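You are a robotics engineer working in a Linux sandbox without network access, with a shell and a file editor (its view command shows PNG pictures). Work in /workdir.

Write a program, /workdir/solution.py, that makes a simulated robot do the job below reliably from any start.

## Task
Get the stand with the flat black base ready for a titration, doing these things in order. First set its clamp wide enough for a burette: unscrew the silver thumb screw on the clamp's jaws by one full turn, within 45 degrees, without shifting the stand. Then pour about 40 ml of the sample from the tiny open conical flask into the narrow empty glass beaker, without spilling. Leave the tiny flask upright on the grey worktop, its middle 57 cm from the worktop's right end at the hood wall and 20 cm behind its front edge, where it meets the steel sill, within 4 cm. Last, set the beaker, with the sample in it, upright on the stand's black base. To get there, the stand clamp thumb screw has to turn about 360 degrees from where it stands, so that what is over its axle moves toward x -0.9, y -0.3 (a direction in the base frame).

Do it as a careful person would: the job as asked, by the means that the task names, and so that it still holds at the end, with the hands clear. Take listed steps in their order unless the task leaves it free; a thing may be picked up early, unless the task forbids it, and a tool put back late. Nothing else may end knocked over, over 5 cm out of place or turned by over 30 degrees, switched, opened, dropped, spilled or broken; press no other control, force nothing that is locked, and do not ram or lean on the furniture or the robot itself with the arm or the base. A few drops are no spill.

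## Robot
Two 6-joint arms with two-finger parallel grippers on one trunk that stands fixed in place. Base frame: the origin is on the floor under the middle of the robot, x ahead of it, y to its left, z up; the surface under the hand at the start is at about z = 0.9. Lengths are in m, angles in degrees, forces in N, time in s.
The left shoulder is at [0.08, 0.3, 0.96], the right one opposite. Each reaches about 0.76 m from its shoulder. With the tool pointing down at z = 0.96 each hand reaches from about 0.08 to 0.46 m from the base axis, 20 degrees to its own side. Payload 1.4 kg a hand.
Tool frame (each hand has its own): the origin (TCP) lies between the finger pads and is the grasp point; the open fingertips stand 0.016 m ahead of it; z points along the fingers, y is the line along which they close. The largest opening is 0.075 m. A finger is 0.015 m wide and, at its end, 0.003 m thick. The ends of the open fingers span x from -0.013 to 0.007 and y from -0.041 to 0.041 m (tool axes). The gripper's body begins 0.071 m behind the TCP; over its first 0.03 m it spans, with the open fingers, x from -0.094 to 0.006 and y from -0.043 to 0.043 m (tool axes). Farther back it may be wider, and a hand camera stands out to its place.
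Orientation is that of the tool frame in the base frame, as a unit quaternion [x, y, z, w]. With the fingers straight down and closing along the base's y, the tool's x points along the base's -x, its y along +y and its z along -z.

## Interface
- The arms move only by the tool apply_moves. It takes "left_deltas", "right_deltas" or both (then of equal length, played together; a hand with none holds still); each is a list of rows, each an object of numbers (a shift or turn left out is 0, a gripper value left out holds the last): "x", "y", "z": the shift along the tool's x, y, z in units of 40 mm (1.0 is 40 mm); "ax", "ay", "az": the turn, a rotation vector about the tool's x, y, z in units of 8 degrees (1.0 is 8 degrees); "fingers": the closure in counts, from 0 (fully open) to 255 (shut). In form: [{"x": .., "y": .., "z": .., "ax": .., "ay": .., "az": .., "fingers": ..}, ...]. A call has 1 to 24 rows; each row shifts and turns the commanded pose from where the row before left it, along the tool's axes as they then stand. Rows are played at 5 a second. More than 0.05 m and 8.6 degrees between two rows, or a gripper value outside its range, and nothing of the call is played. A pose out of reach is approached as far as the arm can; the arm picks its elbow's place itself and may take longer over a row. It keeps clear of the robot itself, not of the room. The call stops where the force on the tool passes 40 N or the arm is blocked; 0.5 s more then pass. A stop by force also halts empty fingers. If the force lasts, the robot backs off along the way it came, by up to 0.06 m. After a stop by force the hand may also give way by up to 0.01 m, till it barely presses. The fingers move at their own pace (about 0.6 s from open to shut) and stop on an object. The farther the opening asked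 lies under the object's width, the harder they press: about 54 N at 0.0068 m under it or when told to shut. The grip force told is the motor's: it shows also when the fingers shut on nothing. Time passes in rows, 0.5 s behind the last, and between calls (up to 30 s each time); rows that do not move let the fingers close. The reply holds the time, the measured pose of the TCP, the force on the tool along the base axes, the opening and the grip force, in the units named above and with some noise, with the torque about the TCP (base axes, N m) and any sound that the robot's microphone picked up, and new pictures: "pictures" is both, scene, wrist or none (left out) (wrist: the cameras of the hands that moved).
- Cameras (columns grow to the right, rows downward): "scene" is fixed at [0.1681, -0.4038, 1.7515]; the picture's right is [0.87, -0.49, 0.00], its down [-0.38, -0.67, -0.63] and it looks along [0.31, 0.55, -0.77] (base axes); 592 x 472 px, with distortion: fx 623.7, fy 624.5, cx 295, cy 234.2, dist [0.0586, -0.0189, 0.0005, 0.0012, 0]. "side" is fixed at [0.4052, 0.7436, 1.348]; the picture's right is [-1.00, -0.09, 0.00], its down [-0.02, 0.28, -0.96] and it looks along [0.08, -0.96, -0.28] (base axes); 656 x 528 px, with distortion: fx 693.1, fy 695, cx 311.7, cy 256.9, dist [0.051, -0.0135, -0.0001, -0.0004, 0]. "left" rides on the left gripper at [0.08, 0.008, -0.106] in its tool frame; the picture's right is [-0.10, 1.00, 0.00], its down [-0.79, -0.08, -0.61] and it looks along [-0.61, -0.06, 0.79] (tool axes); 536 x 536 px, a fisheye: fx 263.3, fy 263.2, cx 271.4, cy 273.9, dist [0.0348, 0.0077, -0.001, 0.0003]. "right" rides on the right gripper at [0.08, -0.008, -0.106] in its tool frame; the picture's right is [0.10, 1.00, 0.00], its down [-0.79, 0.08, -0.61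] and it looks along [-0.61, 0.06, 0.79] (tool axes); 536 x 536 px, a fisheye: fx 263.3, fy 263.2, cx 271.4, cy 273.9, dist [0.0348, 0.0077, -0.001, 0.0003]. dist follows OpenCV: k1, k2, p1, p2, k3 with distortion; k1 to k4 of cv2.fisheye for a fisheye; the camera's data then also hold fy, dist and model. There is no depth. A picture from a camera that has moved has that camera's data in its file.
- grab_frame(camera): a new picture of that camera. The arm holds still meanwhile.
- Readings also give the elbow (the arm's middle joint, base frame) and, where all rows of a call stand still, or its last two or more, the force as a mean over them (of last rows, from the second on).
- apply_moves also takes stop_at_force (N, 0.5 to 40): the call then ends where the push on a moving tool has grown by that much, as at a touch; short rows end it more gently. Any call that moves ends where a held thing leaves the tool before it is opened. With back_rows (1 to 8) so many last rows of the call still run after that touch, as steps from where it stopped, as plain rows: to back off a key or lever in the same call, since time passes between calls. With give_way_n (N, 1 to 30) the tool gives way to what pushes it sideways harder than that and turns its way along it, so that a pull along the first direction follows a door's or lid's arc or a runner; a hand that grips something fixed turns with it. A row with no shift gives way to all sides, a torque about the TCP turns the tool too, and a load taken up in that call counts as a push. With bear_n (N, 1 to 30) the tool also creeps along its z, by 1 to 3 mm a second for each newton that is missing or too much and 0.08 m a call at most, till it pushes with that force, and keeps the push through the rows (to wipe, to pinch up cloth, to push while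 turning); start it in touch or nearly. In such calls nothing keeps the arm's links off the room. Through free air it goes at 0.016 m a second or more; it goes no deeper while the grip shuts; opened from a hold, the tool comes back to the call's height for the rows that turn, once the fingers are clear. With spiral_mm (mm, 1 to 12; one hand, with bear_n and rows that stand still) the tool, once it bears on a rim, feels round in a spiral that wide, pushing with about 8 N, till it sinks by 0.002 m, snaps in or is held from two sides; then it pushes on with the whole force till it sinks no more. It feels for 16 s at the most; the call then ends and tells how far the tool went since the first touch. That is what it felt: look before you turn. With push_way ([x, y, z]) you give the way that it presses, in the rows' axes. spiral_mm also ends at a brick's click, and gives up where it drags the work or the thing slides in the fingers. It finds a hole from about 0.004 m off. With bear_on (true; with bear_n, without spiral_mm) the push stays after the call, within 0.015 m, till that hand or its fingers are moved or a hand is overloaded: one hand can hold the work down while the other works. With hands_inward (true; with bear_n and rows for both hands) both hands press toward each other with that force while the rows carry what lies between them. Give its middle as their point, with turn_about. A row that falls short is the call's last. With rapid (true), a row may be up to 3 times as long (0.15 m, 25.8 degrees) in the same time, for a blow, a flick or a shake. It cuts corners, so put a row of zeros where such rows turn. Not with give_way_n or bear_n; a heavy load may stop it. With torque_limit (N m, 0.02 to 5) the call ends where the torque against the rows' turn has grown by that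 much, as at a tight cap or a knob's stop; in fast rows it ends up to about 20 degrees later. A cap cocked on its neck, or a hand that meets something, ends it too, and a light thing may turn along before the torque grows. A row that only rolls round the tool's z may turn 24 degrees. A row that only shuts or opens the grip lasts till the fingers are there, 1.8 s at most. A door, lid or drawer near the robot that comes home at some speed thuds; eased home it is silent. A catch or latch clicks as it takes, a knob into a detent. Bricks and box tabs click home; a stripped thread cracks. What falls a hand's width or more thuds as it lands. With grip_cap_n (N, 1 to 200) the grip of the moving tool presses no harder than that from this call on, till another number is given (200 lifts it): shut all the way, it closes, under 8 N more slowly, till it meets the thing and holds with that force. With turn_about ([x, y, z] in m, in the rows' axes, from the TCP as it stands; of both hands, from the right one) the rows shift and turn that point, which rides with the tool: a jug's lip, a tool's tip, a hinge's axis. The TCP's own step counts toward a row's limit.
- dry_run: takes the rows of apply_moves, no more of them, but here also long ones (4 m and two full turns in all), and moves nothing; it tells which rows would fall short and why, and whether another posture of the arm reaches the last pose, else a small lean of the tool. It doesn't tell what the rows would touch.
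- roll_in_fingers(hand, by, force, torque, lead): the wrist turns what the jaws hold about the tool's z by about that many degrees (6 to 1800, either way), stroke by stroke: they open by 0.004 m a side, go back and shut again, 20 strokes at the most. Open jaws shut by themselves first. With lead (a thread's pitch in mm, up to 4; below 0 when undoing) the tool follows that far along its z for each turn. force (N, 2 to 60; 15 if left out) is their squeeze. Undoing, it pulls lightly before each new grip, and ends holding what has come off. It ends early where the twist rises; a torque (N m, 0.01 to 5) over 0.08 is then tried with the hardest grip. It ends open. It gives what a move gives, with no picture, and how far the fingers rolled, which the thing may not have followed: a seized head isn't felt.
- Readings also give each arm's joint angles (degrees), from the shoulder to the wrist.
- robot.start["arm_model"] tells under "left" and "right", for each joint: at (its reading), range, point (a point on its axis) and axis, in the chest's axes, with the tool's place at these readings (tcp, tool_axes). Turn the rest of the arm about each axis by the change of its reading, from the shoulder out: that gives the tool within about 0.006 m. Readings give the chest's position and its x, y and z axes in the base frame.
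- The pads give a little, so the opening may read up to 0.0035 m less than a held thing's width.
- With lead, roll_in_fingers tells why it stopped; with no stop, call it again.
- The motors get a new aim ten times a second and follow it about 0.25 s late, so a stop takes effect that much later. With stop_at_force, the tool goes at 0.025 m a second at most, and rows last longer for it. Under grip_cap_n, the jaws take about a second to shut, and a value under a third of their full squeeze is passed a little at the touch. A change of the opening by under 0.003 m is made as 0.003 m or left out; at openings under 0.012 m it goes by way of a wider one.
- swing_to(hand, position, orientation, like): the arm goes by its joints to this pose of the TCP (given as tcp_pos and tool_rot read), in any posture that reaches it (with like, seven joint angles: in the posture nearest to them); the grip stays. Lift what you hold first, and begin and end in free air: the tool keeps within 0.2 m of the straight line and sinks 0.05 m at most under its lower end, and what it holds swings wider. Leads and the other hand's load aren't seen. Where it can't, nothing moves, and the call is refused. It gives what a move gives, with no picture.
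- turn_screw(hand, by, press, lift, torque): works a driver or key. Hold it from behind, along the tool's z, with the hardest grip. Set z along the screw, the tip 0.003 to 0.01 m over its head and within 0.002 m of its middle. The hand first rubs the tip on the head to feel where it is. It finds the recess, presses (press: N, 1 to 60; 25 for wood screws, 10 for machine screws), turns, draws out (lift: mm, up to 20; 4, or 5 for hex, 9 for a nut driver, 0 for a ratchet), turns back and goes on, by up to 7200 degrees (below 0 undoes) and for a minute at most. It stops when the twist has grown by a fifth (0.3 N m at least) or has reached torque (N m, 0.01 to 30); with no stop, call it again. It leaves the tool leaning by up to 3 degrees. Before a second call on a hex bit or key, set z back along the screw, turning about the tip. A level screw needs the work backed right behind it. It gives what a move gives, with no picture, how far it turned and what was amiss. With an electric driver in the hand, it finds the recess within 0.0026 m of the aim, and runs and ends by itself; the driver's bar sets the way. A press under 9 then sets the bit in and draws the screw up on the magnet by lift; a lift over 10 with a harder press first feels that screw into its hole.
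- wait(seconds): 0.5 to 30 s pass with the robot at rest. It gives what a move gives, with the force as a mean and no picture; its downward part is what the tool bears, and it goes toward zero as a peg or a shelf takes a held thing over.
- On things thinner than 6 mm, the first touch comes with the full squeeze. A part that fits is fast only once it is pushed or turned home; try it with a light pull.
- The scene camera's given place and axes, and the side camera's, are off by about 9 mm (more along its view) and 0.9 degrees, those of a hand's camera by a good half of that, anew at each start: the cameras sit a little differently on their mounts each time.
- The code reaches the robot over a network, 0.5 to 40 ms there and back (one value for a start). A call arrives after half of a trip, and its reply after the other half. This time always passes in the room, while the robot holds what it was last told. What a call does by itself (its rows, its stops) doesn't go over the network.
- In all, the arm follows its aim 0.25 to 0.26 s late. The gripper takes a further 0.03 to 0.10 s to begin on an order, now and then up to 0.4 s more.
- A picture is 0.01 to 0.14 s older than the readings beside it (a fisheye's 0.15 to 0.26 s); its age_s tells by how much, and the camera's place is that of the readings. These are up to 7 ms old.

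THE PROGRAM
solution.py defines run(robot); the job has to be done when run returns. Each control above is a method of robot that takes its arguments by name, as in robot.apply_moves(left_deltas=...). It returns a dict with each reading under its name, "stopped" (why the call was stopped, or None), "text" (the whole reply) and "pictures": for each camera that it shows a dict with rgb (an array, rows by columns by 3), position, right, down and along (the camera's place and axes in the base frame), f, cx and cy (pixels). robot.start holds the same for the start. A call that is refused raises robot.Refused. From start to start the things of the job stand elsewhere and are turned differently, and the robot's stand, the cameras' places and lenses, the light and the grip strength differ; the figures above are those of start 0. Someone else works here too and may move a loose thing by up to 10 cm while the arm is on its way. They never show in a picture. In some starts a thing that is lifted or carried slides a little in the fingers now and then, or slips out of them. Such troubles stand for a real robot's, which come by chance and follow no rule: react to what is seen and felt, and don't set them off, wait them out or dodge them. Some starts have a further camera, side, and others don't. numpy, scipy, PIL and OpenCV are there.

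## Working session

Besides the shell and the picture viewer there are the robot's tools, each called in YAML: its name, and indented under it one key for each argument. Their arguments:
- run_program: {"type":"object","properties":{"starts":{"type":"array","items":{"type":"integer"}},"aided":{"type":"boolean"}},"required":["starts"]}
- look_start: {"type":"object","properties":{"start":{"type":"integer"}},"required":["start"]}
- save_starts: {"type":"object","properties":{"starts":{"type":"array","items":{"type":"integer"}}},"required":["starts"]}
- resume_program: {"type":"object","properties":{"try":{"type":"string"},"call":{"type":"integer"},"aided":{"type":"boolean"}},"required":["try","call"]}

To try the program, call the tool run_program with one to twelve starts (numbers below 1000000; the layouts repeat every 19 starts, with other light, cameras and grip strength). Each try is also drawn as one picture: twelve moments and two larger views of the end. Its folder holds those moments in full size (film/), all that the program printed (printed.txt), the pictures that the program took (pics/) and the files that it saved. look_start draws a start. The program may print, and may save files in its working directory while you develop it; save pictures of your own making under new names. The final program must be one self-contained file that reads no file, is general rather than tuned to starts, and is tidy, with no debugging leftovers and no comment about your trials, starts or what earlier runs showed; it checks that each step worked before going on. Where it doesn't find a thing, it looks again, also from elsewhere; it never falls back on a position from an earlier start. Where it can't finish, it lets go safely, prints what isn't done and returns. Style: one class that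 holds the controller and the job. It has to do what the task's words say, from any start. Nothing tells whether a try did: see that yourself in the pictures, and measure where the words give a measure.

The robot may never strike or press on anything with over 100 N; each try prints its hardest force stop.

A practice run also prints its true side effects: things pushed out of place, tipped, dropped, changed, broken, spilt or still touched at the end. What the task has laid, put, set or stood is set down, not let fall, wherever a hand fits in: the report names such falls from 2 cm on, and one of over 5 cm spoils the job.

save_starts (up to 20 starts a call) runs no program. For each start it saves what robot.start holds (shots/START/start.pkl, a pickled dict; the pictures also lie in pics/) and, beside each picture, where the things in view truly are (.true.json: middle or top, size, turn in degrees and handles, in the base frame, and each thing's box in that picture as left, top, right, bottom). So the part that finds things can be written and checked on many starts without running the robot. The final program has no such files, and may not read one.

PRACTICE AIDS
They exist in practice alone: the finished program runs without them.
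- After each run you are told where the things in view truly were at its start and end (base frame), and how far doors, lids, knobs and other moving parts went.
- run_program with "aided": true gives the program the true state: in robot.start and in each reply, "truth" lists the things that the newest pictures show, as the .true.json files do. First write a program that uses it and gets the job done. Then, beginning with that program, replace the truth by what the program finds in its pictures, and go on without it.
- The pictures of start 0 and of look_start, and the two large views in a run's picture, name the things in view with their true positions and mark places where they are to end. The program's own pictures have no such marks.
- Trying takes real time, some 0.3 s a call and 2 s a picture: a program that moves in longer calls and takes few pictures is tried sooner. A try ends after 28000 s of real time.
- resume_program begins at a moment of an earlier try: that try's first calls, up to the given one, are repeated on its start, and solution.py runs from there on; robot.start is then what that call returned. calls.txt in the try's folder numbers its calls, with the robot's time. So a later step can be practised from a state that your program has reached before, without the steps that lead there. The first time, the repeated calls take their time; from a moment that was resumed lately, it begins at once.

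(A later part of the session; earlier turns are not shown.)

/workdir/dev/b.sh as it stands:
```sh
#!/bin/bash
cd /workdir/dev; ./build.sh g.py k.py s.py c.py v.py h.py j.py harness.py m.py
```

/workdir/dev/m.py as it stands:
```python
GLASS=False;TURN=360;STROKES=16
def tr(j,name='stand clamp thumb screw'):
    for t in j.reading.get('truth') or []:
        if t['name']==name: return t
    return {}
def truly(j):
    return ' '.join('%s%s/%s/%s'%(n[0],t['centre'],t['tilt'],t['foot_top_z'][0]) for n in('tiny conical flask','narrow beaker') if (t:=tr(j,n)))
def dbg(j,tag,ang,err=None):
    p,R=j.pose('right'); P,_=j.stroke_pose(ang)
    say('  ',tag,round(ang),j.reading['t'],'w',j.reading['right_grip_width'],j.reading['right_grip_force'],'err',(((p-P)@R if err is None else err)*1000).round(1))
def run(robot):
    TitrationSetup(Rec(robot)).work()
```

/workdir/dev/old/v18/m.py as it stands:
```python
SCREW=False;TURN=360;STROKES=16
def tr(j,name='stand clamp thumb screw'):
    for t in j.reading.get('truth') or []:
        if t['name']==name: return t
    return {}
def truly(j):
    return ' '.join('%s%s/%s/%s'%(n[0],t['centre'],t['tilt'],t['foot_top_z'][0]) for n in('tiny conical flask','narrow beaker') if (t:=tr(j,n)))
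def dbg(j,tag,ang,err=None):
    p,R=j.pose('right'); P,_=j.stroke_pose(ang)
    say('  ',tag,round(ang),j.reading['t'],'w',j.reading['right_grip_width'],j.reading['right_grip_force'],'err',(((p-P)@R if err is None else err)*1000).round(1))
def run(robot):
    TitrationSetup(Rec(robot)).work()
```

```bash
cd /workdir/dev; cat v.py h.py
```

```text
    # ---- The glassware

    @staticmethod
    def glass_outline(glass, eye):
        """The silhouette and the rings of a glass, seen from the eye; all in the glass's own axes."""
        corners, ways = along_line(glass.profile, 0.003)
        radii, heights, slopes = corners[:, 0], corners[:, 1], ways[:, 0] / ways[:, 1]
        cosines = (radii + slopes * (eye[2] - heights)) / np.hypot(eye[0], eye[1])
        shown, facing = np.abs(cosines) < 1, np.arctan2(eye[1], eye[0])
        points, ways = [], []
        for side in (1, -1):
            angles = facing + side * np.arccos(cosines[shown])
            points.append(np.column_stack([radii[shown] * np.cos(angles), radii[shown] * np.sin(angles), heights[shown]]))
            ways.append(unit(np.cross(np.column_stack([np.cos(angles), np.sin(angles), -slopes[shown]]), eye - points[-1])))
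        for radius, height, reach in glass.rings:
            ring, along = circle(radius, facing + np.radians(span(reach, np.degrees(0.003 / radius))))
            points.append(ring + height * Z)
            ways.append(along)
        return np.vstack(points), np.vstack(ways)

    @staticmethod
    def edge_maps(view, blur):
        """How clearly the picture has an edge near each pixel, for each of twelve directions of its normal."""
        down, right = (np.nan_to_num(ndimage.gaussian_filter(view.grey, 0.9, order=order)) for order in ((1, 0), (0, 1)))
        maps = []
        for angle in np.arange(12) * np.pi / 12:
            across, along = right * np.cos(angle) + down * np.sin(angle), down * np.cos(angle) - right * np.sin(angle)
            maps.append(cv2.GaussianBlur(across ** 2 / (across ** 2 + 6 * along ** 2 + 1.5 ** 2), (0, 0), blur))
        return np.pad(np.array(maps) - np.mean(maps, 0), ((0, 0), (1, 1), (1, 1)))

    def glass_scores(self, glass, views, centres, shifts, blur):
        """Places round the centres, and how well the pictures show the glass standing at each of them."""
        scores = np.zeros((len(centres), len(shifts)))
        for view in views:
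            maps = self.edge_maps(view, blur)
            for score, centre in zip(scores, centres):
                points, ways = self.glass_outline(glass, view.p - centre)
                pixels, normals = trace(view, centre + points, ways)
                kinds = np.int32(np.round(np.arctan2(normals[:, 1], normals[:, 0]) * 12 / np.pi)) % 12
                slopes = np.array([project(view, centre + points + 0.001 * axis) - pixels for axis in np.eye(3)]) / 0.001
                spots = np.clip(pixels + np.tensordot(shifts, slopes, 1) + 1.5, 0, np.array(maps.shape[:0:-1]) - 1).astype(int)
                score += maps[kinds, spots[..., 1], spots[..., 0]].mean(1) / len(views)
        return (centres[:, None] + shifts).reshape(-1, 3), scores.ravel()

    def on_ground(self, places):
        """The places, at the height of what lies under them: the stand's base or the worktop."""
        over_base = (np.abs((places - self.base[:3]) @ rot(self.base[3] * Z)) < BASE_TOP)[..., :2].all(-1, keepdims=True)
        return places * [1, 1, 0] + (self.base[2] - BASE_HEIGHT * ~over_base) * Z

    def refine_glass(self, glass, views, centres, rise):
        """The foot of the glass near one of the centres, and how well it fits there."""
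        places, scores = self.glass_scores(glass, views, centres, grid(span(0.009, 0.003), span(0.009, 0.003), [0]), 1.2)
        shifts = grid(span(0.004, 0.0005), span(0.004, 0.0005), span(rise, 0.001))
        places, scores = self.glass_scores(glass, views, places[scores.argmax()][None], shifts, 0.6)
        return places[scores.argmax()], scores.max()

    def find_glass(self, glass, views, around, reach):
        return self.refine_glass(glass, views, self.on_ground(around + grid(span(reach, 0.021), span(reach, 0.021), [0])), 0.005)

    def sight(self, glass, view):
        """The glass's foot as the picture shows it, if its known place is in view. Raises Mishap where it is gone."""
        known = self.feet[glass.name]
        shown = np.isfinite(sample(view.grey, project(view, known + self.glass_outline(glass, view.p - known)[0]), np.nan)).mean()
        if shown < 0.5:
            return known
        places, scores = self.glass_scores(glass, [view], known[None], grid(*[span(0.005, 0.001)] * 2, span(0.002, 0.001)), 0.6)
        say('      sight', glass.name, round(shown, 2), round(scores.max() / shown, 3), ((places[scores.argmax()] - known) * 1000).round(1))
        if scores.max() < self.least_likeness * shown:
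            self.least_likeness *= 0.85
            raise Mishap(f"the {glass.name} is not where it was")
        return places[scores.argmax()]

    def check_glasses(self):
        """Sees to it that the glass at hand and the beaker are where they should be. Gives the picture."""
        view = self.look("left")
        if self.held:
            self.check_slide(view)
        elif self.reached_for is FLASK:
            self.sight(FLASK, view)
        if self.held is not BEAKER:
            self.sight(BEAKER, view)
        return view

    def check_slide(self, view):
        """Finds the held glass in the picture and notes how far it has slid down between the fingers."""
        (p, R), upright = self.pose("left"), aim(0, self.held.pitch)
        axes = R @ upright.T
        own = placed(view, (view.p - p - R @ self.hold) @ axes, axes.T @ view.R)
        places, scores = self.glass_scores(self.held.hanging, [own], np.outer(np.arange(-6, 2), 0.005 * Z),
                                           grid(span(0.012, 0.002), span(0.006, 0.001), span(0.002, 0.001)), 1.0)
        firm, lower = places[:, 2] > -0.006, places[:, 2] < -0.0105
        say('      slide', round(scores[firm].max(), 3), round(scores[lower].max(), 3), (places[scores.argmax()] * 1000).round())
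        if scores[lower].max() > scores[firm].max() - 0.02:
            self.hold, self.slid = self.hold + places[lower][scores[lower].argmax(), 2] * Z @ upright, True

    def view_glassware(self, middle, distance):
        """Pictures of a place on the worktop from three sides, each from as steep and near as there is room."""
        views = []
        for yaw, steepest in ((-40, 48), (-16, 32), (4, 56)):
            for back, pitch in grid([0, 0.03, 0.06, 0.1], np.arange(steepest, 30, -4)):
                R = aim(yaw, pitch)
                p = middle + 0.04 * Z - R @ [0.05, 0, distance - 0.106] + back * unit([-0.7, 0.4, 0.6])
                way = between(self.pose("left"), (p, R), np.linspace(0.3, 1, 8))
                if self.clearances(way, OPEN).min() > 0.015 and self.reaches("left", way[-1:], spare=10.0):
                    say('   view', back, pitch)
                    views += self.view_from("left", way[-1:])
                    break
        return views

    def survey_glassware(self):
        """Finds both glasses, from farther off if it must. Gives the pictures."""
        self.set_opening("left", OPEN)
        middle = self.on_ground(np.mean(list(self.feet.values()), 0))
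        for distance in (0.22, 0.26, 0.3):
            views = self.view_glassware(middle, distance)
            if len(views) >= 2:
                self.calibrate(views)
                found = {glass.name: self.find_glass(glass, views, middle, 0.21) for glass in (FLASK, BEAKER)}
                say('  glassware', len(views), *[(n, f.round(3), round(float(s), 2)) for n, (f, s) in found.items()], truly(self))
                if min(score for _, score in found.values()) > 0.16:
                    self.feet = {name: foot for name, (foot, _) in found.items()}
                    return views
            self.park("left")
        raise Trouble("the flask and the beaker were not both found standing")

    # ---- Handling the glassware

    def clearances(self, poses, opening, apart_from=None):
        """How far the left hand and what it holds keep from all else, at each of the poses."""
        parts = [HAND_BULK] + [(part + opening / 2 * Y) * [1, side, 1] for part in FINGER_PARTS for side in (1, -1)]
        if self.held:
            parts += [self.hold + (circle(radius, np.arange(12) * np.pi / 6)[0] + height * Z) @ aim(0, self.held.pitch)
                      for radius, height, _ in self.held.rings]
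        places, axes = map(np.array, zip(*poses))
        points = places[:, None] + np.vstack(parts) @ axes.transpose(0, 2, 1)
        gaps = np.minimum(self.surroundings.query(points, distance_upper_bound=0.04)[0], 0.04)
        for glass in (FLASK, BEAKER):
            if glass.name in self.feet and glass is not self.held and glass is not apart_from:
                x, y, z = np.moveaxis(points - self.feet[glass.name], -1, 0)
                radii = np.interp(z, *glass.profile.T[::-1]) + 0.003
                gaps = np.minimum(gaps, np.maximum(np.hypot(x, y) - radii, z - glass.height))
        return gaps.min(1)

    def roomiest(self, choices, way_of, cost_of, opening, apart_from=None):
        """The choice whose way the left arm reaches with the most room and the least cost."""
        ways = [way_of(choice) for choice in choices]
        gaps = self.clearances(sum(ways, []), opening, apart_from).reshape(len(ways), -1)
        costs = (np.maximum(1 - gaps / 0.035, 0) ** 3).mean(1) + [cost_of(choice) for choice in choices]
        for index in np.argsort(costs):
            if gaps[index].min() > 0.004 and self.reaches("left", ways[index], spare=12.0):
                say('    roomiest', choices[index], (gaps[index] * 1000).round())
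                return choices[index]
        raise Trouble("the left hand has no room at the glassware")

    def glass_pose(self, glass, foot, yaw, out=0.0):
        """The tool's pose that holds the glass at this place, or that share of the way in short of it."""
        R, (back, up) = aim(yaw, glass.pitch), glass.way_in
        hold = self.hold if self.held else glass.in_tool - glass.grip_height * Z @ R
        return foot - R @ hold + out * (up * Z - back * aim(yaw, 0)[:, 2]), R

    def held_place(self):
        """Where the held glass's foot is, and the hand's yaw."""
        p, R = self.pose("left")
        return p + R @ self.hold, np.degrees(np.arctan2(R[1, 2], R[0, 2]))

    def check_grip(self):
        if abs(self.reading["left_grip_width"] - self.held.width) > 0.009 or "left the tool" in self.reading["text"]:
            name, self.held = self.held.name, None
            raise Mishap(f"the {name} is not between the fingers")

    def bear(self, poses):
        """Takes the held glass through the poses."""
        arrived = self.follow("left", poses)
        self.check_grip()
        if not arrived:
            raise Mishap(f"the arm was stopped with the {self.held.name}")

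    def take(self, glass):
        """Grips the glass and lifts it a little. Keeps an eye on both glasses on the way to it."""
        foot = self.feet[glass.name]

        def way_in(yaw):
            before, R = self.glass_pose(glass, foot, yaw, 1.0)
            over = np.r_[before[:2], foot[2] + 0.17]
            return [(over, R), ((over + before) / 2, R)] + [self.glass_pose(glass, foot, yaw, out) for out in (1.0, 0.5, 0.0)]

        yaw = self.roomiest(np.arange(-60, 21, 5), way_in, lambda yaw: abs(yaw + 20) / 1000, glass.opening, glass)
        self.set_opening("left", glass.opening)
        for stage in (0, 2):
            self.move("left", *way_in(yaw)[stage], speed=0.08)
            self.reached_for = glass
            self.check_glasses()
        self.approach("left", way_in(yaw)[2][0], *way_in(yaw)[-1], within=0.004)
        self.check_glasses()
        self.grip("left", glass.force)
        p, R = self.pose("left")
        self.held, self.slid = glass, False
        self.hold = (R.T @ (foot + glass.grip_height * Z - p)) * [1, 0, 1] - glass.grip_height * Z @ aim(0, glass.pitch)
        say('  grip', self.reading['left_grip_width'], self.reading['left_grip_force'], self.hold, truly(self))
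        self.check_grip()
        self.arms["left"].load = glass.weight
        self.bear([self.glass_pose(glass, foot + share * CARRY_HEIGHT * Z, yaw) for share in eased(1.2)])
        self.check_glasses()
        self.check_firm()

    def check_firm(self):
        if self.slid:
            raise Mishap(f"the {self.held.name} has slid in the fingers")

    def carry(self, goal, yaws):
        """Carries the held glass level to the goal, round what is in its way; the hand ends at one of the yaws."""
        glass, (foot, yaw) = self.held, self.held_place()
        start = np.r_[foot[:2], goal[2], yaw]

        def way(choice, shares):
            end = np.r_[goal, choice[0]]
            bend = (start + end) / 2 + [choice[1], choice[2], 0, choice[3] * (choice[0] - yaw)]
            points = [(1 - s) ** 2 * start + 2 * s * (1 - s) * bend + s * s * end for s in shares]
            return [self.glass_pose(glass, point[:3], point[3]) for point in points]

        choice = self.roomiest(grid(yaws, span(0.15, 0.05), span(0.15, 0.05), [-0.5, 0, 0.5]),
                               lambda choice: way(choice, np.linspace(0.1, 1, 10)),
                               lambda choice: abs(choice[0] + 25) / 1000 + np.hypot(*choice[1:3]) / 3 + abs(choice[3]) / 100,
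                               glass.width)
        length = np.linalg.norm(goal - foot) + np.hypot(*choice[1:3]) / 2 + abs(choice[0] - yaw) / 400
        parts = int(np.ceil(length / 0.07))
        for part in range(parts):
            foot, heading = self.held_place()
            if goal[2] - foot[2] > 0.008:
                self.bear([self.glass_pose(glass, foot + share * (goal - foot) * Z, heading) for share in eased(0.8)])
            self.bear(way(choice, (part + eased(0.6 + length / parts / 0.04)) / parts))
            self.check_glasses()

    def set_down(self):
        """Lowers the held glass till something bears it."""
        glass, (foot, yaw) = self.held, self.held_place()
        for depth in np.arange(0, 0.07, 0.005):
            self.bear([self.glass_pose(glass, foot - (depth + 0.005 * share) * Z, yaw) for share in eased(0.6)])
            place = self.held_place()[0]
            lag, over = place[2] - foot[2] + depth + 0.005, place[2] - self.on_ground(place)[2]
            say('    down', round(lag * 1000, 1), round(over * 1000, 1), truly(self))
            if lag > (0.006 if over < 0.007 else 0.013):
                self.arms["left"].load = 0.0
                self.feet[glass.name] = place
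                self.move("left", *self.pose("left"))
                return
        raise Trouble(f"nothing bears the {glass.name}")

    def withdraw(self):
        """Sets down what the left hand holds, opens it and draws it clear of the glassware."""
        if self.held:
            self.set_down()
        glass, self.reached_for, self.held, self.arms["left"].load = self.reached_for, None, None, 0.0
        if glass:
            self.set_opening("left", glass.opening)
            p, R = self.pose("left")
            p = p + glass.way_in[1] * Z - glass.way_in[0] * unit(R[:, 2] * [1, 1, 0])
            self.move("left", p, speed=0.05)
            self.move("left", np.r_[p[:2], max(p[2], self.base[2] + 0.15)], speed=0.08)

    # ---- Pouring

    def pour_pose(self, yaws, tilt):
        """The tool's pose that tips the flask sideways and a little forward, with its lip over the beaker.

        The hand keeps the first of the yaws while its camera hangs low, and then swings to the second."""
        yaw = np.interp(tilt, (25, 62), yaws)
        way = aim(yaw - 60, 0)[:, 2]
        tipped = turn(np.cross(Z, way), tilt)
        before, height = (np.interp(tilt, LIP_WAY[:, 0], column) for column in LIP_WAY.T[1:])
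        foot = self.feet["beaker"] + height * Z - before * way - tipped @ (FLASK.height * Z + 0.0135 * way)
        R = tipped @ aim(yaw, FLASK.pitch)
        return foot - R @ self.hold, R

    def tip(self, yaws, tilt):
        start, self.tilt = self.tilt, tilt
        self.bear([self.pour_pose(yaws, start + share * (tilt - start)) for share in eased(0.6 + abs(tilt - start) / 15)])

    def read_beaker(self):
        """How many ml the beaker is seen to hold. The liquid's surface shows as a greenish disc."""
        view = self.check_glasses()
        self.check_firm()
        foot, heights = self.sight(BEAKER, view), np.arange(0.0, 0.04, 0.00025)
        bands = np.log(ndimage.gaussian_filter(np.float32(view.rgb), (0.8, 0.8, 0)) + 5)
        near_side = circle(BEAKER_BORE, np.arctan2(*(view.p - foot)[1::-1]) + np.radians(span(55, 1.5)))[0]
        tints = sample(bands[..., 1] - bands[..., 0] + 0 * view.grey, project(view, foot + near_side + heights[:, None, None] * Z), np.nan)
        steps = 15 * np.nan_to_num(ndimage.gaussian_filter1d(tints, 6, axis=0, order=1)).mean(1) * (np.abs(heights - 0.02) < 0.013)
        say('    level', round(self.tilt, 1), self.reading['t'], round(heights[steps.argmax()] * 1000, 2), round(float(steps.max()), 3), truly(self))
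        return np.interp(heights[steps.argmax()], *BEAKER_SCALE) if steps.max() > 0.011 else 0.0

    def pour(self):
        """Tips the flask step by step till the beaker shows the dose, and checks that with the flow stopped."""
        yaws = self.roomiest(grid(np.arange(-70, 21, 10), np.arange(-70, -9, 5)),
                             lambda yaws: [self.pour_pose(yaws, tilt) for tilt in np.linspace(0, LAST_TILT, 10)],
                             lambda yaws: abs(yaws[0] + 25) / 1000 + abs(yaws[1] + 45) / 1000, FLASK.width, BEAKER)
        p, R = self.pour_pose(yaws, 0)
        self.carry(p + R @ self.hold, yaws[:1])
        self.tilt, farthest = 0.0, 62.0
        try:
            for tilt in (25, 50):
                self.check_glasses()
                self.check_firm()
                self.tip(yaws, tilt)
            self.poured = self.read_beaker()
            while self.poured < DOSE - 6 and farthest < LAST_TILT:
                while self.poured < DOSE and farthest < LAST_TILT:
                    farthest += np.clip((DOSE + 2 - self.poured) / 5, 0.7, 3 if farthest < 85 else 2)
                    self.tip(yaws, farthest)
                    self.call("wait", seconds=4.0 if self.poured else 2.0)
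                    self.poured = self.read_beaker()
                self.tip(yaws, 50)
                self.call("wait", seconds=1.0)
                self.poured = self.read_beaker()
        finally:
            if self.held:
                self.tip(yaws, 0)
        if self.poured < DOSE - 10:
            raise Trouble(f"the beaker shows only {self.poured:.0f} ml")
```

```bash
cd /workdir/dev; cat j.py; cat build.sh; cat sm.py
```

```text
    # ---- The job

    def park(self, hand):
        self.move(hand, np.array([0.25, 0.3 if hand == "left" else -0.3, 1.12]), aim(0, 55))

    def survey(self):
        """Calibrates the arms and finds the stand and the worktop's corner, from other places if it must."""
        for hand in HANDS:
            p = self.pose(hand)[0]
            self.move(hand, np.array([min(p[0], 0.33), p[1], 1.08]), aim(0, 65))
        for shift in ([0, 0, 0], [-0.03, 0.03, 0.04], [-0.05, -0.03, 0.02]):
            views = []
            for hand, side in zip(HANDS, (1, -1)):
                views += self.view_from(hand, [((row[:3] + shift) * [1, side, 1], aim(*row[3:] * [side, 1, side])) for row in SURVEY])
                self.park(hand)
            self.calibrate(views)
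            self.base = self.find_base(views)
            self.corner = None if self.base is None else self.map_worktop(views)
            if self.corner is not None:
                return
        raise Trouble("the stand or the worktop's edges were not found")

    def put(self, goal):
        """Carries the held glass to the goal and leaves it there."""
        yaws = [yaw for yaw in range(-60, 11, 10) if self.reaches("left", [self.glass_pose(self.held, goal + 0.09 * Z, yaw, 1.0)], 8)]
        self.carry(goal + CARRY_HEIGHT * Z, yaws or [-30])
        self.withdraw()

    def next_step(self, spare_place):
        """Looks at the glassware and does the first step that is due. Tells whether all of them hold."""
        place, share = self.fit_base(self.survey_glassware(), self.base)
        say('  base', self.base, place, share)
        if share < 0.35 or np.linalg.norm(place[:2] - self.base[:2]) > 0.025:
            self.survey()
        goals = {"flask": self.corner + FLASK_FROM_CORNER, "beaker": self.base[:3] + rot(self.base[3] * Z) @ BEAKER_ON_BASE}
        if "pouring the sample" not in self.done or np.linalg.norm(self.feet["flask"] - goals["flask"]) > 0.022:
            self.done.discard("placing the flask")
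            if np.linalg.norm(self.feet["beaker"] - goals["flask"]) < 0.08:
                self.take(BEAKER)
                self.put(spare_place)
                return False
            self.take(FLASK)
            if "pouring the sample" not in self.done:
                self.pour()
                self.done.add("pouring the sample")
            self.put(goals["flask"])
            return False
        self.done.add("placing the flask")
        if np.linalg.norm(self.feet["beaker"] - goals["beaker"]) > 0.018:
            self.take(BEAKER)
            self.put(goals["beaker"])
            return False
        self.done.add("placing the beaker")
        return True

    def serve_sample(self):
        near = self.on_ground(self.base[:3] + 0.1 * Y)
        self.feet = {glass.name: self.find_glass(glass, self.views[:8], near, 0.23)[0] for glass in (FLASK, BEAKER)}
        first_place = self.on_ground(self.feet["beaker"])
        for _ in range(12):
            try:
                self.withdraw()
                if self.next_step(first_place):
                    return
            except Mishap as mishap:
                print(f"Beginning the step anew, since {mishap}.")
                say('MISHAP', mishap, self.reading['t'], truly(self))
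        raise Trouble("the glassware does not stay in the fingers or at its place")

    def attempt(self, *steps):
        """Does the steps in their order, till one of them fails."""
        try:
            for step in steps:
                step()
        except (Trouble, self.robot.Refused) as trouble:
            print(f"Stopping, since {trouble}.")
            say('TROUBLE', trouble, self.reading['t'], truly(self))

    def work(self):
        self.attempt(self.survey, self.unscrew_clamp, self.serve_sample if GLASS else list)
        self.attempt(self.withdraw, lambda: self.park("left"))
        undone = [step for step in STEPS if step not in self.done]
        print(f"Not done: {', '.join(undone)}." if undone else f"Done; the beaker shows about {self.poured:.0f} ml.")
#!/bin/bash
cd /workdir/dev; cat "$@" > ../solution.py; python3 -m py_compile ../solution.py
import sys,re,glob
for d in sorted(glob.glob('/workdir/runs/%s*'%sys.argv[1])):
    L=open(d+'/dbg.txt').read().split('\n'); print('==',d.split('/')[-1])
    lv=[l.split() for l in L if l.strip().startswith('level')]
    print('  lv',' '.join('%.0f:%.1f/%.0f'%(float(x[1]),float(x[3]),float(x[4])*1000) for x in lv if float(x[4])>0.008))
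    sg=[(l.split()[1][0],float(l.split()[3])) for l in L if l.strip().startswith('sight')]
    sl=[float(l.split()[1])-float(l.split()[2]) for l in L if l.strip().startswith('slide')]
    gl=[re.findall(r', ([\d.]+)\)',l) for l in L if l.strip().startswith('glassware')]
    print('  sight min',*[min([s for n,s in sg if n==k],default=0) for k in 'fb'],'slide',[round(x,2) for x in sorted(sl)[:3]],'survey',' '.join('/'.join(g) for g in gl))
    an=[l.split() for l in L if l.startswith('ANGLE')]
    if an: print('  ang',' '.join('%.0f/%s'%(float(a[3]),a[4]) for a in an),'wing min',min(round(float(l.split()[1]),2) for l in L if l.startswith('wing')))
    for l in L:
        if l.startswith(('MISHAP','TROUBLE')): print(' ',l[:150])
```

```bash
cd /workdir/dev; sed -i 's/^GLASS=False/GLASS=True/' m.py; ./b.sh; head -1 m.py
```

```text
GLASS=True;TURN=360;STROKES=16
```

run_program:
  starts: [200,201,202,203,204,205]

```text
start 200: the program ran to its end; ended at 570 s after 364 calls; force stops 0; side effects: none; picture: runs/023_start200/film.png
truly, at the start (base frame, m): stand clamp thumb screw middle [0.607, -0.142, 1.11], turned to 0.0 degrees (shut 0.0, open 720.0); tiny conical flask middle [0.542, 0.096, 0.953], turned 89.0 degrees; narrow beaker middle [0.48, 0.0, 0.941], turned -90.0 degrees; hood worktop middle [0.775, 0.855, 0.885], turned -90.0 degrees; retort stand base top [0.567, -0.137, 0.919], turned -90.0 degrees; spare hose middle [0.477, -0.317, 0.891]; heat knob middle [0.479, 0.285, 0.966], turned to 0.0 degrees (shut 0.0, open 270.0); stir knob middle [0.479, 0.19, 0.966], turned to 90.0 degrees (shut 0.0, open 270.0); pliers middle [0.521, -0.391, 0.907], turned 173.0 degrees; pliers handle middle [0.507, -0.418, 0.907], turned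 to -0.0 degrees (shut 0.0, open 24.0); hotplate stirrer middle [0.563, 0.238, 1.15], turned -90.0 degrees; hotplate power switch middle [0.549, 0.158, 0.929], turned to 11.0 degrees (shut -11.0, open 11.0); white wipe middle [0.542, -0.486, 0.901], its own corners [[0.486, -0.459, 0.901], [0.489, -0.459, 0.902], [0.598, -0.462, 0.902], [0.595, -0.462, 0.901]], 55% lying open; filter flask middle [0.63, -0.371, 0.975], turned -90.0 degrees; retort stand middle [0.579, -0.115, 1.21], turned -90.0 degrees; large flask middle [0.598, 0.24, 1.101], turned -104.0 degrees
truly, at the end (base frame, m): stand clamp thumb screw middle [0.607, -0.142, 1.11], turned to 365.1 degrees (shut 0.0, open 720.0); tiny conical flask middle [0.656, 0.062, 0.953], turned 84.0 degrees; narrow beaker middle [0.552, -0.136, 0.961], turned -90.0 degrees; hood worktop middle [0.775, 0.855, 0.885], turned -90.0 degrees; retort stand base top [0.567, -0.137, 0.919], turned -90.0 degrees; cold water valve middle [0.33, -0.551, 1.135], turned to 180.0 degrees (shut 0.0, open 180.0); air valve middle [0.33, -0.551, 1.209], turned to -0.0 degrees (shut 0.0, open 180.0); heat knob middle [0.479, 0.285, 0.966], turned to 0.0 degrees (shut 0.0, open 270.0); stir knob middle [0.479, 0.19, 0.966], turned to 90.0 degrees (shut 0.0, open 270.0); nitrogen valve middle [0.33, -0.551, 1.279], turned to -0.0 degrees (shut 0.0, open 180.0); pump plug middle [0.341, -0.555, 0.985], turned -117.0 degrees; spare hose middle [0.477, -0.317, 0.891]; pliers middle [0.521, -0.391, 0.907], turned 173.0 degrees; pliers handle middle [0.507, -0.418, 0.907], turned to -0.0 degrees (shut 0.0, open 24.0); large flask middle [0.598, 0.24, 1.101], turned -104.0 degrees; thermometer middle [0.598, 0.236, 1.166], turned -135.0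 degrees
truly, parts that move: stand clamp thumb screw turns from 0 (shut) to 720 (open) degrees: 0 at the start, 0 to 365.1 on the way, 365.1 at the end; heat knob turns from 0 (shut) to 270 (open) degrees: 0 at the start, 0 to 0 on the way, 0 at the end; stir knob turns from 0 (shut) to 270 (open) degrees: 90 at the start, 90 to 90 on the way, 90 at the end; pliers handle turns from 0 (shut) to 24 (open) degrees: -0 at the start, -0 to -0 on the way, -0 at the end; hotplate power switch turns from -11 (shut) to 11 (open) degrees: 11 at the start, 11 to 11 on the way, 11 at the end; cold water valve turns from 0 (shut) to 180 (open) degrees: 180 at the start, 180 to 180 on the way, 180 at the end; air valve turns from 0 (shut) to 180 (open) degrees: -0 at the start, -0 to -0 on the way, -0 at the end; nitrogen valve turns from 0 (shut) to 180 (open) degrees: -0 at the start, -0 to -0 on the way, -0 at the end
Done; the beaker shows about 42 ml.

start 201: the program ran to its end; ended at 846 s after 545 calls; force stops 0; side effects: none; picture: runs/023_start201/film.png
truly, at the start (base frame, m): stand clamp thumb screw middle [0.607, -0.092, 1.11], turned to 0.0 degrees (shut 0.0, open 720.0); tiny conical flask middle [0.534, 0.147, 0.953], turned 148.0 degrees; narrow beaker middle [0.48, 0.05, 0.941], turned -90.0 degrees; hood worktop middle [0.775, 0.905, 0.885], turned -90.0 degrees; retort stand base top [0.567, -0.087, 0.919], turned -90.0 degrees; spare hose middle [0.477, -0.26, 0.892]; stir knob middle [0.479, 0.24, 0.966], turned to 90.0 degrees (shut 0.0, open 270.0); pliers middle [0.521, -0.341, 0.907], turned 173.0 degrees; pliers handle middle [0.507, -0.368, 0.907], turned to -0.0 degrees (shut 0.0, open 24.0); white wipe middle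 [0.542, -0.436, 0.901], its own corners [[0.486, -0.409, 0.901], [0.489, -0.409, 0.902], [0.598, -0.412, 0.902], [0.595, -0.412, 0.901]], 55% lying open; hotplate stirrer middle [0.563, 0.288, 1.15], turned -90.0 degrees; cold water valve middle [0.33, -0.501, 1.135], turned to 180.0 degrees (shut 0.0, open 180.0); filter flask middle [0.63, -0.321, 0.975], turned -90.0 degrees; vacuum hose middle [0.366, -0.581, 0.706]; large flask middle [0.598, 0.29, 1.101], turned -104.0 degrees; retort stand middle [0.579, -0.065, 1.21], turned -90.0 degrees
truly, at the end (base frame, m): stand clamp thumb screw middle [0.607, -0.092, 1.11], turned to 362.2 degrees (shut 0.0, open 720.0); tiny conical flask middle [0.654, 0.107, 0.953], turned 80.0 degrees; narrow beaker middle [0.558, -0.076, 0.961], turned -112.0 degrees; hood worktop middle [0.775, 0.905, 0.885], turned -90.0 degrees; retort stand base top [0.567, -0.087, 0.919], turned -90.0 degrees; cold water valve middle [0.33, -0.501, 1.135], turned to 180.0 degrees (shut 0.0, open 180.0); air valve middle [0.33, -0.501, 1.209], turned to -0.0 degrees (shut 0.0, open 180.0); pump plug middle [0.341, -0.505, 0.985], turned -117.0 degrees; nitrogen valve middle [0.33, -0.501, 1.279], turned to -0.0 degrees (shut 0.0, open 180.0); heat knob middle [0.479, 0.335, 0.966], turned to 0.0 degrees (shut 0.0, open 270.0); stir knob middle [0.479, 0.24, 0.966], turned to 90.0 degrees (shut 0.0, open 270.0); spare hose middle [0.477, -0.26, 0.892]; pliers middle [0.521, -0.341, 0.907], turned 173.0 degrees; pliers handle middle [0.507, -0.368, 0.907], turned to -0.0 degrees (shut 0.0, open 24.0); large flask middle [0.598, 0.29, 1.101], turned -104.0 degrees; thermometer middle [0.598, 0.286, 1.166], turned -135.0 degrees
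truly, parts that move: stand clamp thumb screw turns from 0 (shut) to 720 (open) degrees: 0 at the start, 0 to 362.2 on the way, 362.2 at the end; stir knob turns from 0 (shut) to 270 (open) degrees: 90 at the start, 90 to 90 on the way, 90 at the end; pliers handle turns from 0 (shut) to 24 (open) degrees: -0 at the start, -0 to -0 on the way, -0 at the end; cold water valve turns from 0 (shut) to 180 (open) degrees: 180 at the start, 180 to 180 on the way, 180 at the end; air valve turns from 0 (shut) to 180 (open) degrees: -0 at the start, -0 to -0 on the way, -0 at the end; nitrogen valve turns from 0 (shut) to 180 (open) degrees: -0 at the start, -0 to -0 on the way, -0 at the end; heat knob turns from 0 (shut) to 270 (open) degrees: 0 at the start, 0 to 0 on the way, 0 at the end; stand clamp jaw turns from 0 (shut) to 55 (open) degrees: 0.1 at the start, 0.1 to 0.1 on the way, 0.1 at the end
Beginning the step anew, since the flask has slid in the fingers.
Beginning the step anew, since the flask has slid in the fingers.
Done; the beaker shows about 42 ml.

start 202: the program ran to its end; ended at 516 s after 336 calls; force stops 0; side effects: none; picture: runs/023_start202/film.png
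truly, at the start (base frame, m): stand clamp thumb screw middle [0.557, -0.192, 1.11], turned to 0.0 degrees (shut 0.0, open 720.0); tiny conical flask middle [0.481, 0.047, 0.953], turned -179.0 degrees; narrow beaker middle [0.462, -0.045, 0.941], turned 104.0 degrees; hood worktop middle [0.725, 0.805, 0.885], turned -90.0 degrees; retort stand base top [0.517, -0.187, 0.919], turned -90.0 degrees; heat knob middle [0.429, 0.235, 0.966], turned to 0.0 degrees (shut 0.0, open 270.0); pump plug middle [0.291, -0.605, 0.985], turned -117.0 degrees; cold water valve middle [0.28, -0.601, 1.135], turned to 180.0 degrees (shut 0.0, open 180.0); stir knob middle [0.429, 0.14, 0.966], turned to 90.0 degrees (shut 0.0, open 270.0); air valve middle [0.28, -0.601, 1.209], turned to -0.0 degrees (shut 0.0, open 180.0); pliers handle middle [0.457, -0.468, 0.907], turned to -0.0 degrees (shut 0.0, open 24.0); hotplate stirrer middle [0.513, 0.188, 1.15], turned -90.0 degrees; spare hose middle [0.427, -0.36, 0.892]; pliers middle [0.471, -0.441, 0.907], turned 173.0 degrees; large flask middle [0.548, 0.19, 1.101], turned -104.0 degrees; nitrogen valve middle [0.28, -0.601, 1.279], turned to -0.0 degrees (shut 0.0, open 180.0)
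truly, at the end (base frame, m): stand clamp thumb screw middle [0.557, -0.192, 1.11], turned to 364.7 degrees (shut 0.0, open 720.0); tiny conical flask middle [0.608, 0.0, 0.953], turned 178.0 degrees; narrow beaker middle [0.502, -0.188, 0.961], turned 111.0 degrees; hood worktop middle [0.725, 0.805, 0.885], turned -90.0 degrees; retort stand base top [0.517, -0.187, 0.919], turned -90.0 degrees; heat knob middle [0.429, 0.235, 0.966], turned to 0.0 degrees (shut 0.0, open 270.0); stir knob middle [0.429, 0.14, 0.966], turned to 90.0 degrees (shut 0.0, open 270.0); cold water valve middle [0.28, -0.601, 1.135], turned to 180.0 degrees (shut 0.0, open 180.0); spare hose middle [0.427, -0.36, 0.892]; air valve middle [0.28, -0.601, 1.209], turned to -0.0 degrees (shut 0.0, open 180.0); stand clamp jaw middle [0.527, -0.175, 1.109], turned to 0.1 degrees (shut 0.0, open 55.0); large flask middle [0.548, 0.19, 1.101], turned -104.0 degrees; thermometer middle [0.548, 0.186, 1.166], turned -135.0 degrees; hotplate stirrer middle [0.513, 0.188, 1.15], turned -90.0 degrees; nitrogen valve middle [0.28, -0.601, 1.279], turned to -0.0 degrees (shut 0.0, open 180.0); pliers middle [0.471, -0.441, 0.907], turned 173.0 degrees
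truly, parts that move: stand clamp thumb screw turns from 0 (shut) to 720 (open) degrees: 0 at the start, 0 to 364.7 on the way, 364.7 at the end; heat knob turns from 0 (shut) to 270 (open) degrees: 0 at the start, 0 to 0 on the way, 0 at the end; cold water valve turns from 0 (shut) to 180 (open) degrees: 180 at the start, 180 to 180 on the way, 180 at the end; stir knob turns from 0 (shut) to 270 (open) degrees: 90 at the start, 90 to 90 on the way, 90 at the end; air valve turns from 0 (shut) to 180 (open) degrees: -0 at the start, -0 to -0 on the way, -0 at the end; pliers handle turns from 0 (shut) to 24 (open) degrees: -0 at the start, -0 to -0 on the way, -0 at the end; nitrogen valve turns from 0 (shut) to 180 (open) degrees: -0 at the start, -0 to -0 on the way, -0 at the end; hotplate power switch turns from -11 (shut) to 11 (open) degrees: 11 at the start, 11 to 11 on the way, 11 at the end
Done; the beaker shows about 40 ml.

start 203: the program ran to its end; ended at 710 s after 450 calls; force stops 0; side effects: none; picture: runs/023_start203/film.png
truly, at the start (base frame, m): stand clamp thumb screw middle [0.557, -0.142, 1.11], turned to 0.0 degrees (shut 0.0, open 720.0); tiny conical flask middle [0.448, 0.108, 0.953], turned 98.0 degrees; narrow beaker middle [0.482, 0.012, 0.941], turned -170.0 degrees; hood worktop middle [0.725, 0.855, 0.885], turned -90.0 degrees; retort stand base top [0.517, -0.137, 0.919], turned -90.0 degrees; funnel adaptor middle [0.58, -0.379, 1.059], turned -90.0 degrees; filter flask middle [0.58, -0.371, 0.975], turned -90.0 degrees; heat knob middle [0.429, 0.285, 0.966], turned to 0.0 degrees (shut 0.0, open 270.0); spare hose middle [0.427, -0.31, 0.892]; pliers middle [0.471, -0.391, 0.907], turned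 173.0 degrees; funnel clamp middle [0.58, -0.416, 1.09], turned -90.0 degrees; filter funnel middle [0.58, -0.372, 1.167], turned -62.0 degrees; stir knob middle [0.429, 0.19, 0.966], turned to 90.0 degrees (shut 0.0, open 270.0); pliers handle middle [0.457, -0.418, 0.907], turned to -0.0 degrees (shut 0.0, open 24.0); stand clamp jaw middle [0.527, -0.124, 1.109], turned to 0.2 degrees (shut 0.0, open 55.0); spout cap middle [0.615, -0.464, 1.032], turned -172.0 degrees
truly, at the end (base frame, m): stand clamp thumb screw middle [0.557, -0.142, 1.11], turned to 354.3 degrees (shut 0.0, open 720.0); tiny conical flask middle [0.596, 0.06, 0.953], turned 113.0 degrees; narrow beaker middle [0.507, -0.132, 0.961], turned -169.0 degrees; hood worktop middle [0.725, 0.855, 0.885], turned -90.0 degrees; retort stand base top [0.517, -0.137, 0.919], turned -90.0 degrees; heat knob middle [0.429, 0.285, 0.966], turned to 0.0 degrees (shut 0.0, open 270.0); cold water valve middle [0.28, -0.551, 1.135], turned to 180.0 degrees (shut 0.0, open 180.0); stir knob middle [0.429, 0.19, 0.966], turned to 90.0 degrees (shut 0.0, open 270.0); air valve middle [0.28, -0.551, 1.209], turned to -0.0 degrees (shut 0.0, open 180.0); spare hose middle [0.427, -0.31, 0.892]; nitrogen valve middle [0.28, -0.551, 1.279], turned to -0.0 degrees (shut 0.0, open 180.0); pump plug middle [0.291, -0.555, 0.985], turned -117.0 degrees; large flask middle [0.548, 0.24, 1.101], turned -104.0 degrees; thermometer middle [0.548, 0.236, 1.166], turned -135.0 degrees; pliers middle [0.471, -0.391, 0.907], turned 173.0 degrees; hotplate stirrer middle [0.513, 0.238, 1.15], turned -90.0 degrees
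truly, parts that move: stand clamp thumb screw turns from 0 (shut) to 720 (open) degrees: 0 at the start, 0 to 354.3 on the way, 354.3 at the end; heat knob turns from 0 (shut) to 270 (open) degrees: 0 at the start, 0 to 0 on the way, 0 at the end; stir knob turns from 0 (shut) to 270 (open) degrees: 90 at the start, 90 to 90 on the way, 90 at the end; pliers handle turns from 0 (shut) to 24 (open) degrees: -0 at the start, -0 to -0 on the way, -0 at the end; stand clamp jaw turns from 0 (shut) to 55 (open) degrees: 0.2 at the start, 0.1 to 0.2 on the way, 0.1 at the end; cold water valve turns from 0 (shut) to 180 (open) degrees: 180 at the start, 180 to 180 on the way, 180 at the end; hotplate power switch turns from -11 (shut) to 11 (open) degrees: 11 at the start, 11 to 11 on the way, 11 at the end; air valve turns from 0 (shut) to 180 (open) degrees: -0 at the start, -0 to -0 on the way, -0 at the end
Beginning the step anew, since the flask has slid in the fingers.
Done; the beaker shows about 42 ml.

start 204: the program ran to its end; ended at 548 s after 348 calls; force stops 0; side effects: none; picture: runs/023_start204/film.png
truly, at the start (base frame, m): stand clamp thumb screw middle [0.557, -0.192, 1.11], turned to 0.0 degrees (shut 0.0, open 720.0); tiny conical flask middle [0.48, 0.057, 0.953], turned 92.0 degrees; narrow beaker middle [0.507, -0.033, 0.941], turned -87.0 degrees; hood worktop middle [0.725, 0.805, 0.885], turned -90.0 degrees; retort stand base top [0.517, -0.187, 0.919], turned -90.0 degrees; heat knob middle [0.429, 0.235, 0.966], turned to 0.0 degrees (shut 0.0, open 270.0); pump plug middle [0.291, -0.605, 0.985], turned -117.0 degrees; cold water valve middle [0.28, -0.601, 1.135], turned to 180.0 degrees (shut 0.0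, open 180.0); stir knob middle [0.429, 0.14, 0.966], turned to 90.0 degrees (shut 0.0, open 270.0); air valve middle [0.28, -0.601, 1.209], turned to -0.0 degrees (shut 0.0, open 180.0); pliers handle middle [0.457, -0.468, 0.907], turned to -0.0 degrees (shut 0.0, open 24.0); spare hose middle [0.427, -0.36, 0.892]; hotplate stirrer middle [0.513, 0.188, 1.15], turned -90.0 degrees; pliers middle [0.471, -0.441, 0.907], turned 173.0 degrees; large flask middle [0.548, 0.19, 1.101], turned -104.0 degrees; nitrogen valve middle [0.28, -0.601, 1.279], turned to -0.0 degrees (shut 0.0, open 180.0)
truly, at the end (base frame, m): stand clamp thumb screw middle [0.557, -0.192, 1.11], turned to 356.4 degrees (shut 0.0, open 720.0); tiny conical flask middle [0.602, 0.003, 0.953], turned 102.0 degrees; narrow beaker middle [0.501, -0.179, 0.961], turned -117.0 degrees; hood worktop middle [0.725, 0.805, 0.885], turned -90.0 degrees; retort stand base top [0.517, -0.187, 0.919], turned -90.0 degrees; heat knob middle [0.429, 0.236, 0.966], turned to 0.0 degrees (shut 0.0, open 270.0); stand clamp jaw middle [0.527, -0.175, 1.109], turned to 0.1 degrees (shut 0.0, open 55.0); spare hose middle [0.427, -0.36, 0.892]; stir knob middle [0.429, 0.141, 0.966], turned to 90.0 degrees (shut 0.0, open 270.0); cold water valve middle [0.28, -0.601, 1.135], turned to 180.0 degrees (shut 0.0, open 180.0); air valve middle [0.28, -0.601, 1.209], turned to -0.0 degrees (shut 0.0, open 180.0); pliers middle [0.471, -0.441, 0.907], turned 173.0 degrees; large flask middle [0.548, 0.19, 1.101], turned -104.0 degrees; pliers handle middle [0.457, -0.468, 0.907], turned to -0.0 degrees (shut 0.0, open 24.0); nitrogen valve middle [0.28, -0.601, 1.279], turned to -0.0 degrees (shut 0.0, open 180.0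); thermometer middle [0.548, 0.186, 1.166], turned -135.0 degrees
truly, parts that move: stand clamp thumb screw turns from 0 (shut) to 720 (open) degrees: 0 at the start, 0 to 356.4 on the way, 356.4 at the end; heat knob turns from 0 (shut) to 270 (open) degrees: 0 at the start, 0 to 0 on the way, 0 at the end; cold water valve turns from 0 (shut) to 180 (open) degrees: 180 at the start, 180 to 180 on the way, 180 at the end; stir knob turns from 0 (shut) to 270 (open) degrees: 90 at the start, 90 to 90 on the way, 90 at the end; air valve turns from 0 (shut) to 180 (open) degrees: -0 at the start, -0 to -0 on the way, -0 at the end; pliers handle turns from 0 (shut) to 24 (open) degrees: -0 at the start, -0 to -0 on the way, -0 at the end; nitrogen valve turns from 0 (shut) to 180 (open) degrees: -0 at the start, -0 to -0 on the way, -0 at the end; hotplate power switch turns from -11 (shut) to 11 (open) degrees: 11 at the start, 11 to 11 on the way, 11 at the end
Done; the beaker shows about 39 ml.

start 205: the program ran to its end; ended at 548 s after 351 calls; force stops 0; side effects: none; picture: runs/023_start205/film.png
truly, at the start (base frame, m): stand clamp thumb screw middle [0.557, -0.092, 1.11], turned to 0.0 degrees (shut 0.0, open 720.0); tiny conical flask middle [0.531, 0.153, 0.953], turned 106.0 degrees; narrow beaker middle [0.433, 0.092, 0.941], turned 78.0 degrees; hood worktop middle [0.725, 0.905, 0.885], turned -90.0 degrees; retort stand base top [0.517, -0.087, 0.919], turned -90.0 degrees; heat knob middle [0.429, 0.335, 0.966], turned to 0.0 degrees (shut 0.0, open 270.0); pliers middle [0.471, -0.341, 0.907], turned 173.0 degrees; spare hose middle [0.427, -0.26, 0.892]; stir knob middle [0.429, 0.24, 0.966], turned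 to 90.0 degrees (shut 0.0, open 270.0); pliers handle middle [0.457, -0.368, 0.907], turned to -0.0 degrees (shut 0.0, open 24.0); funnel adaptor middle [0.58, -0.329, 1.059], turned -90.0 degrees; filter flask middle [0.58, -0.321, 0.975], turned -90.0 degrees; funnel clamp middle [0.58, -0.366, 1.09], turned -90.0 degrees; white wipe middle [0.492, -0.436, 0.901], its own corners [[0.436, -0.409, 0.901], [0.439, -0.409, 0.902], [0.548, -0.412, 0.902], [0.545, -0.412, 0.901]], 55% lying open; filter funnel middle [0.58, -0.322, 1.167], turned -62.0 degrees; hotplate stirrer middle [0.513, 0.288, 1.15], turned -90.0 degrees
truly, at the end (base frame, m): stand clamp thumb screw middle [0.557, -0.092, 1.11], turned to 358.8 degrees (shut 0.0, open 720.0); tiny conical flask middle [0.605, 0.103, 0.953], turned 75.0 degrees; narrow beaker middle [0.503, -0.081, 0.961], turned 59.0 degrees; hood worktop middle [0.725, 0.905, 0.885], turned -90.0 degrees; retort stand base top [0.517, -0.087, 0.919], turned -90.0 degrees; cold water valve middle [0.28, -0.501, 1.135], turned to 180.0 degrees (shut 0.0, open 180.0); air valve middle [0.28, -0.501, 1.209], turned to -0.0 degrees (shut 0.0, open 180.0); heat knob middle [0.429, 0.336, 0.966], turned to 0.0 degrees (shut 0.0, open 270.0); stir knob middle [0.429, 0.241, 0.966], turned to 90.0 degrees (shut 0.0, open 270.0); pump plug middle [0.291, -0.505, 0.985], turned -117.0 degrees; nitrogen valve middle [0.28, -0.501, 1.279], turned to -0.0 degrees (shut 0.0, open 180.0); spare hose middle [0.427, -0.26, 0.892]; pliers middle [0.471, -0.341, 0.907], turned 173.0 degrees; pliers handle middle [0.457, -0.368, 0.907], turned to -0.0 degrees (shut 0.0, open 24.0); large flask middle [0.548, 0.29, 1.101], turned -104.0 degrees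; thermometer middle [0.548, 0.286, 1.166], turned -135.0 degrees
truly, parts that move: stand clamp thumb screw turns from 0 (shut) to 720 (open) degrees: 0 at the start, 0 to 358.8 on the way, 358.8 at the end; heat knob turns from 0 (shut) to 270 (open) degrees: 0 at the start, 0 to 0 on the way, 0 at the end; stir knob turns from 0 (shut) to 270 (open) degrees: 90 at the start, 90 to 90 on the way, 90 at the end; pliers handle turns from 0 (shut) to 24 (open) degrees: -0 at the start, -0 to -0 on the way, -0 at the end; cold water valve turns from 0 (shut) to 180 (open) degrees: 180 at the start, 180 to 180 on the way, 180 at the end; air valve turns from 0 (shut) to 180 (open) degrees: -0 at the start, -0 to -0 on the way, -0 at the end; stand clamp jaw turns from 0 (shut) to 55 (open) degrees: 0.1 at the start, 0.1 to 0.1 on the way, 0.1 at the end; hotplate power switch turns from -11 (shut) to 11 (open) degrees: 11 at the start, 11 to 11 on the way, 11 at the end
Done; the beaker shows about 37 ml.
```

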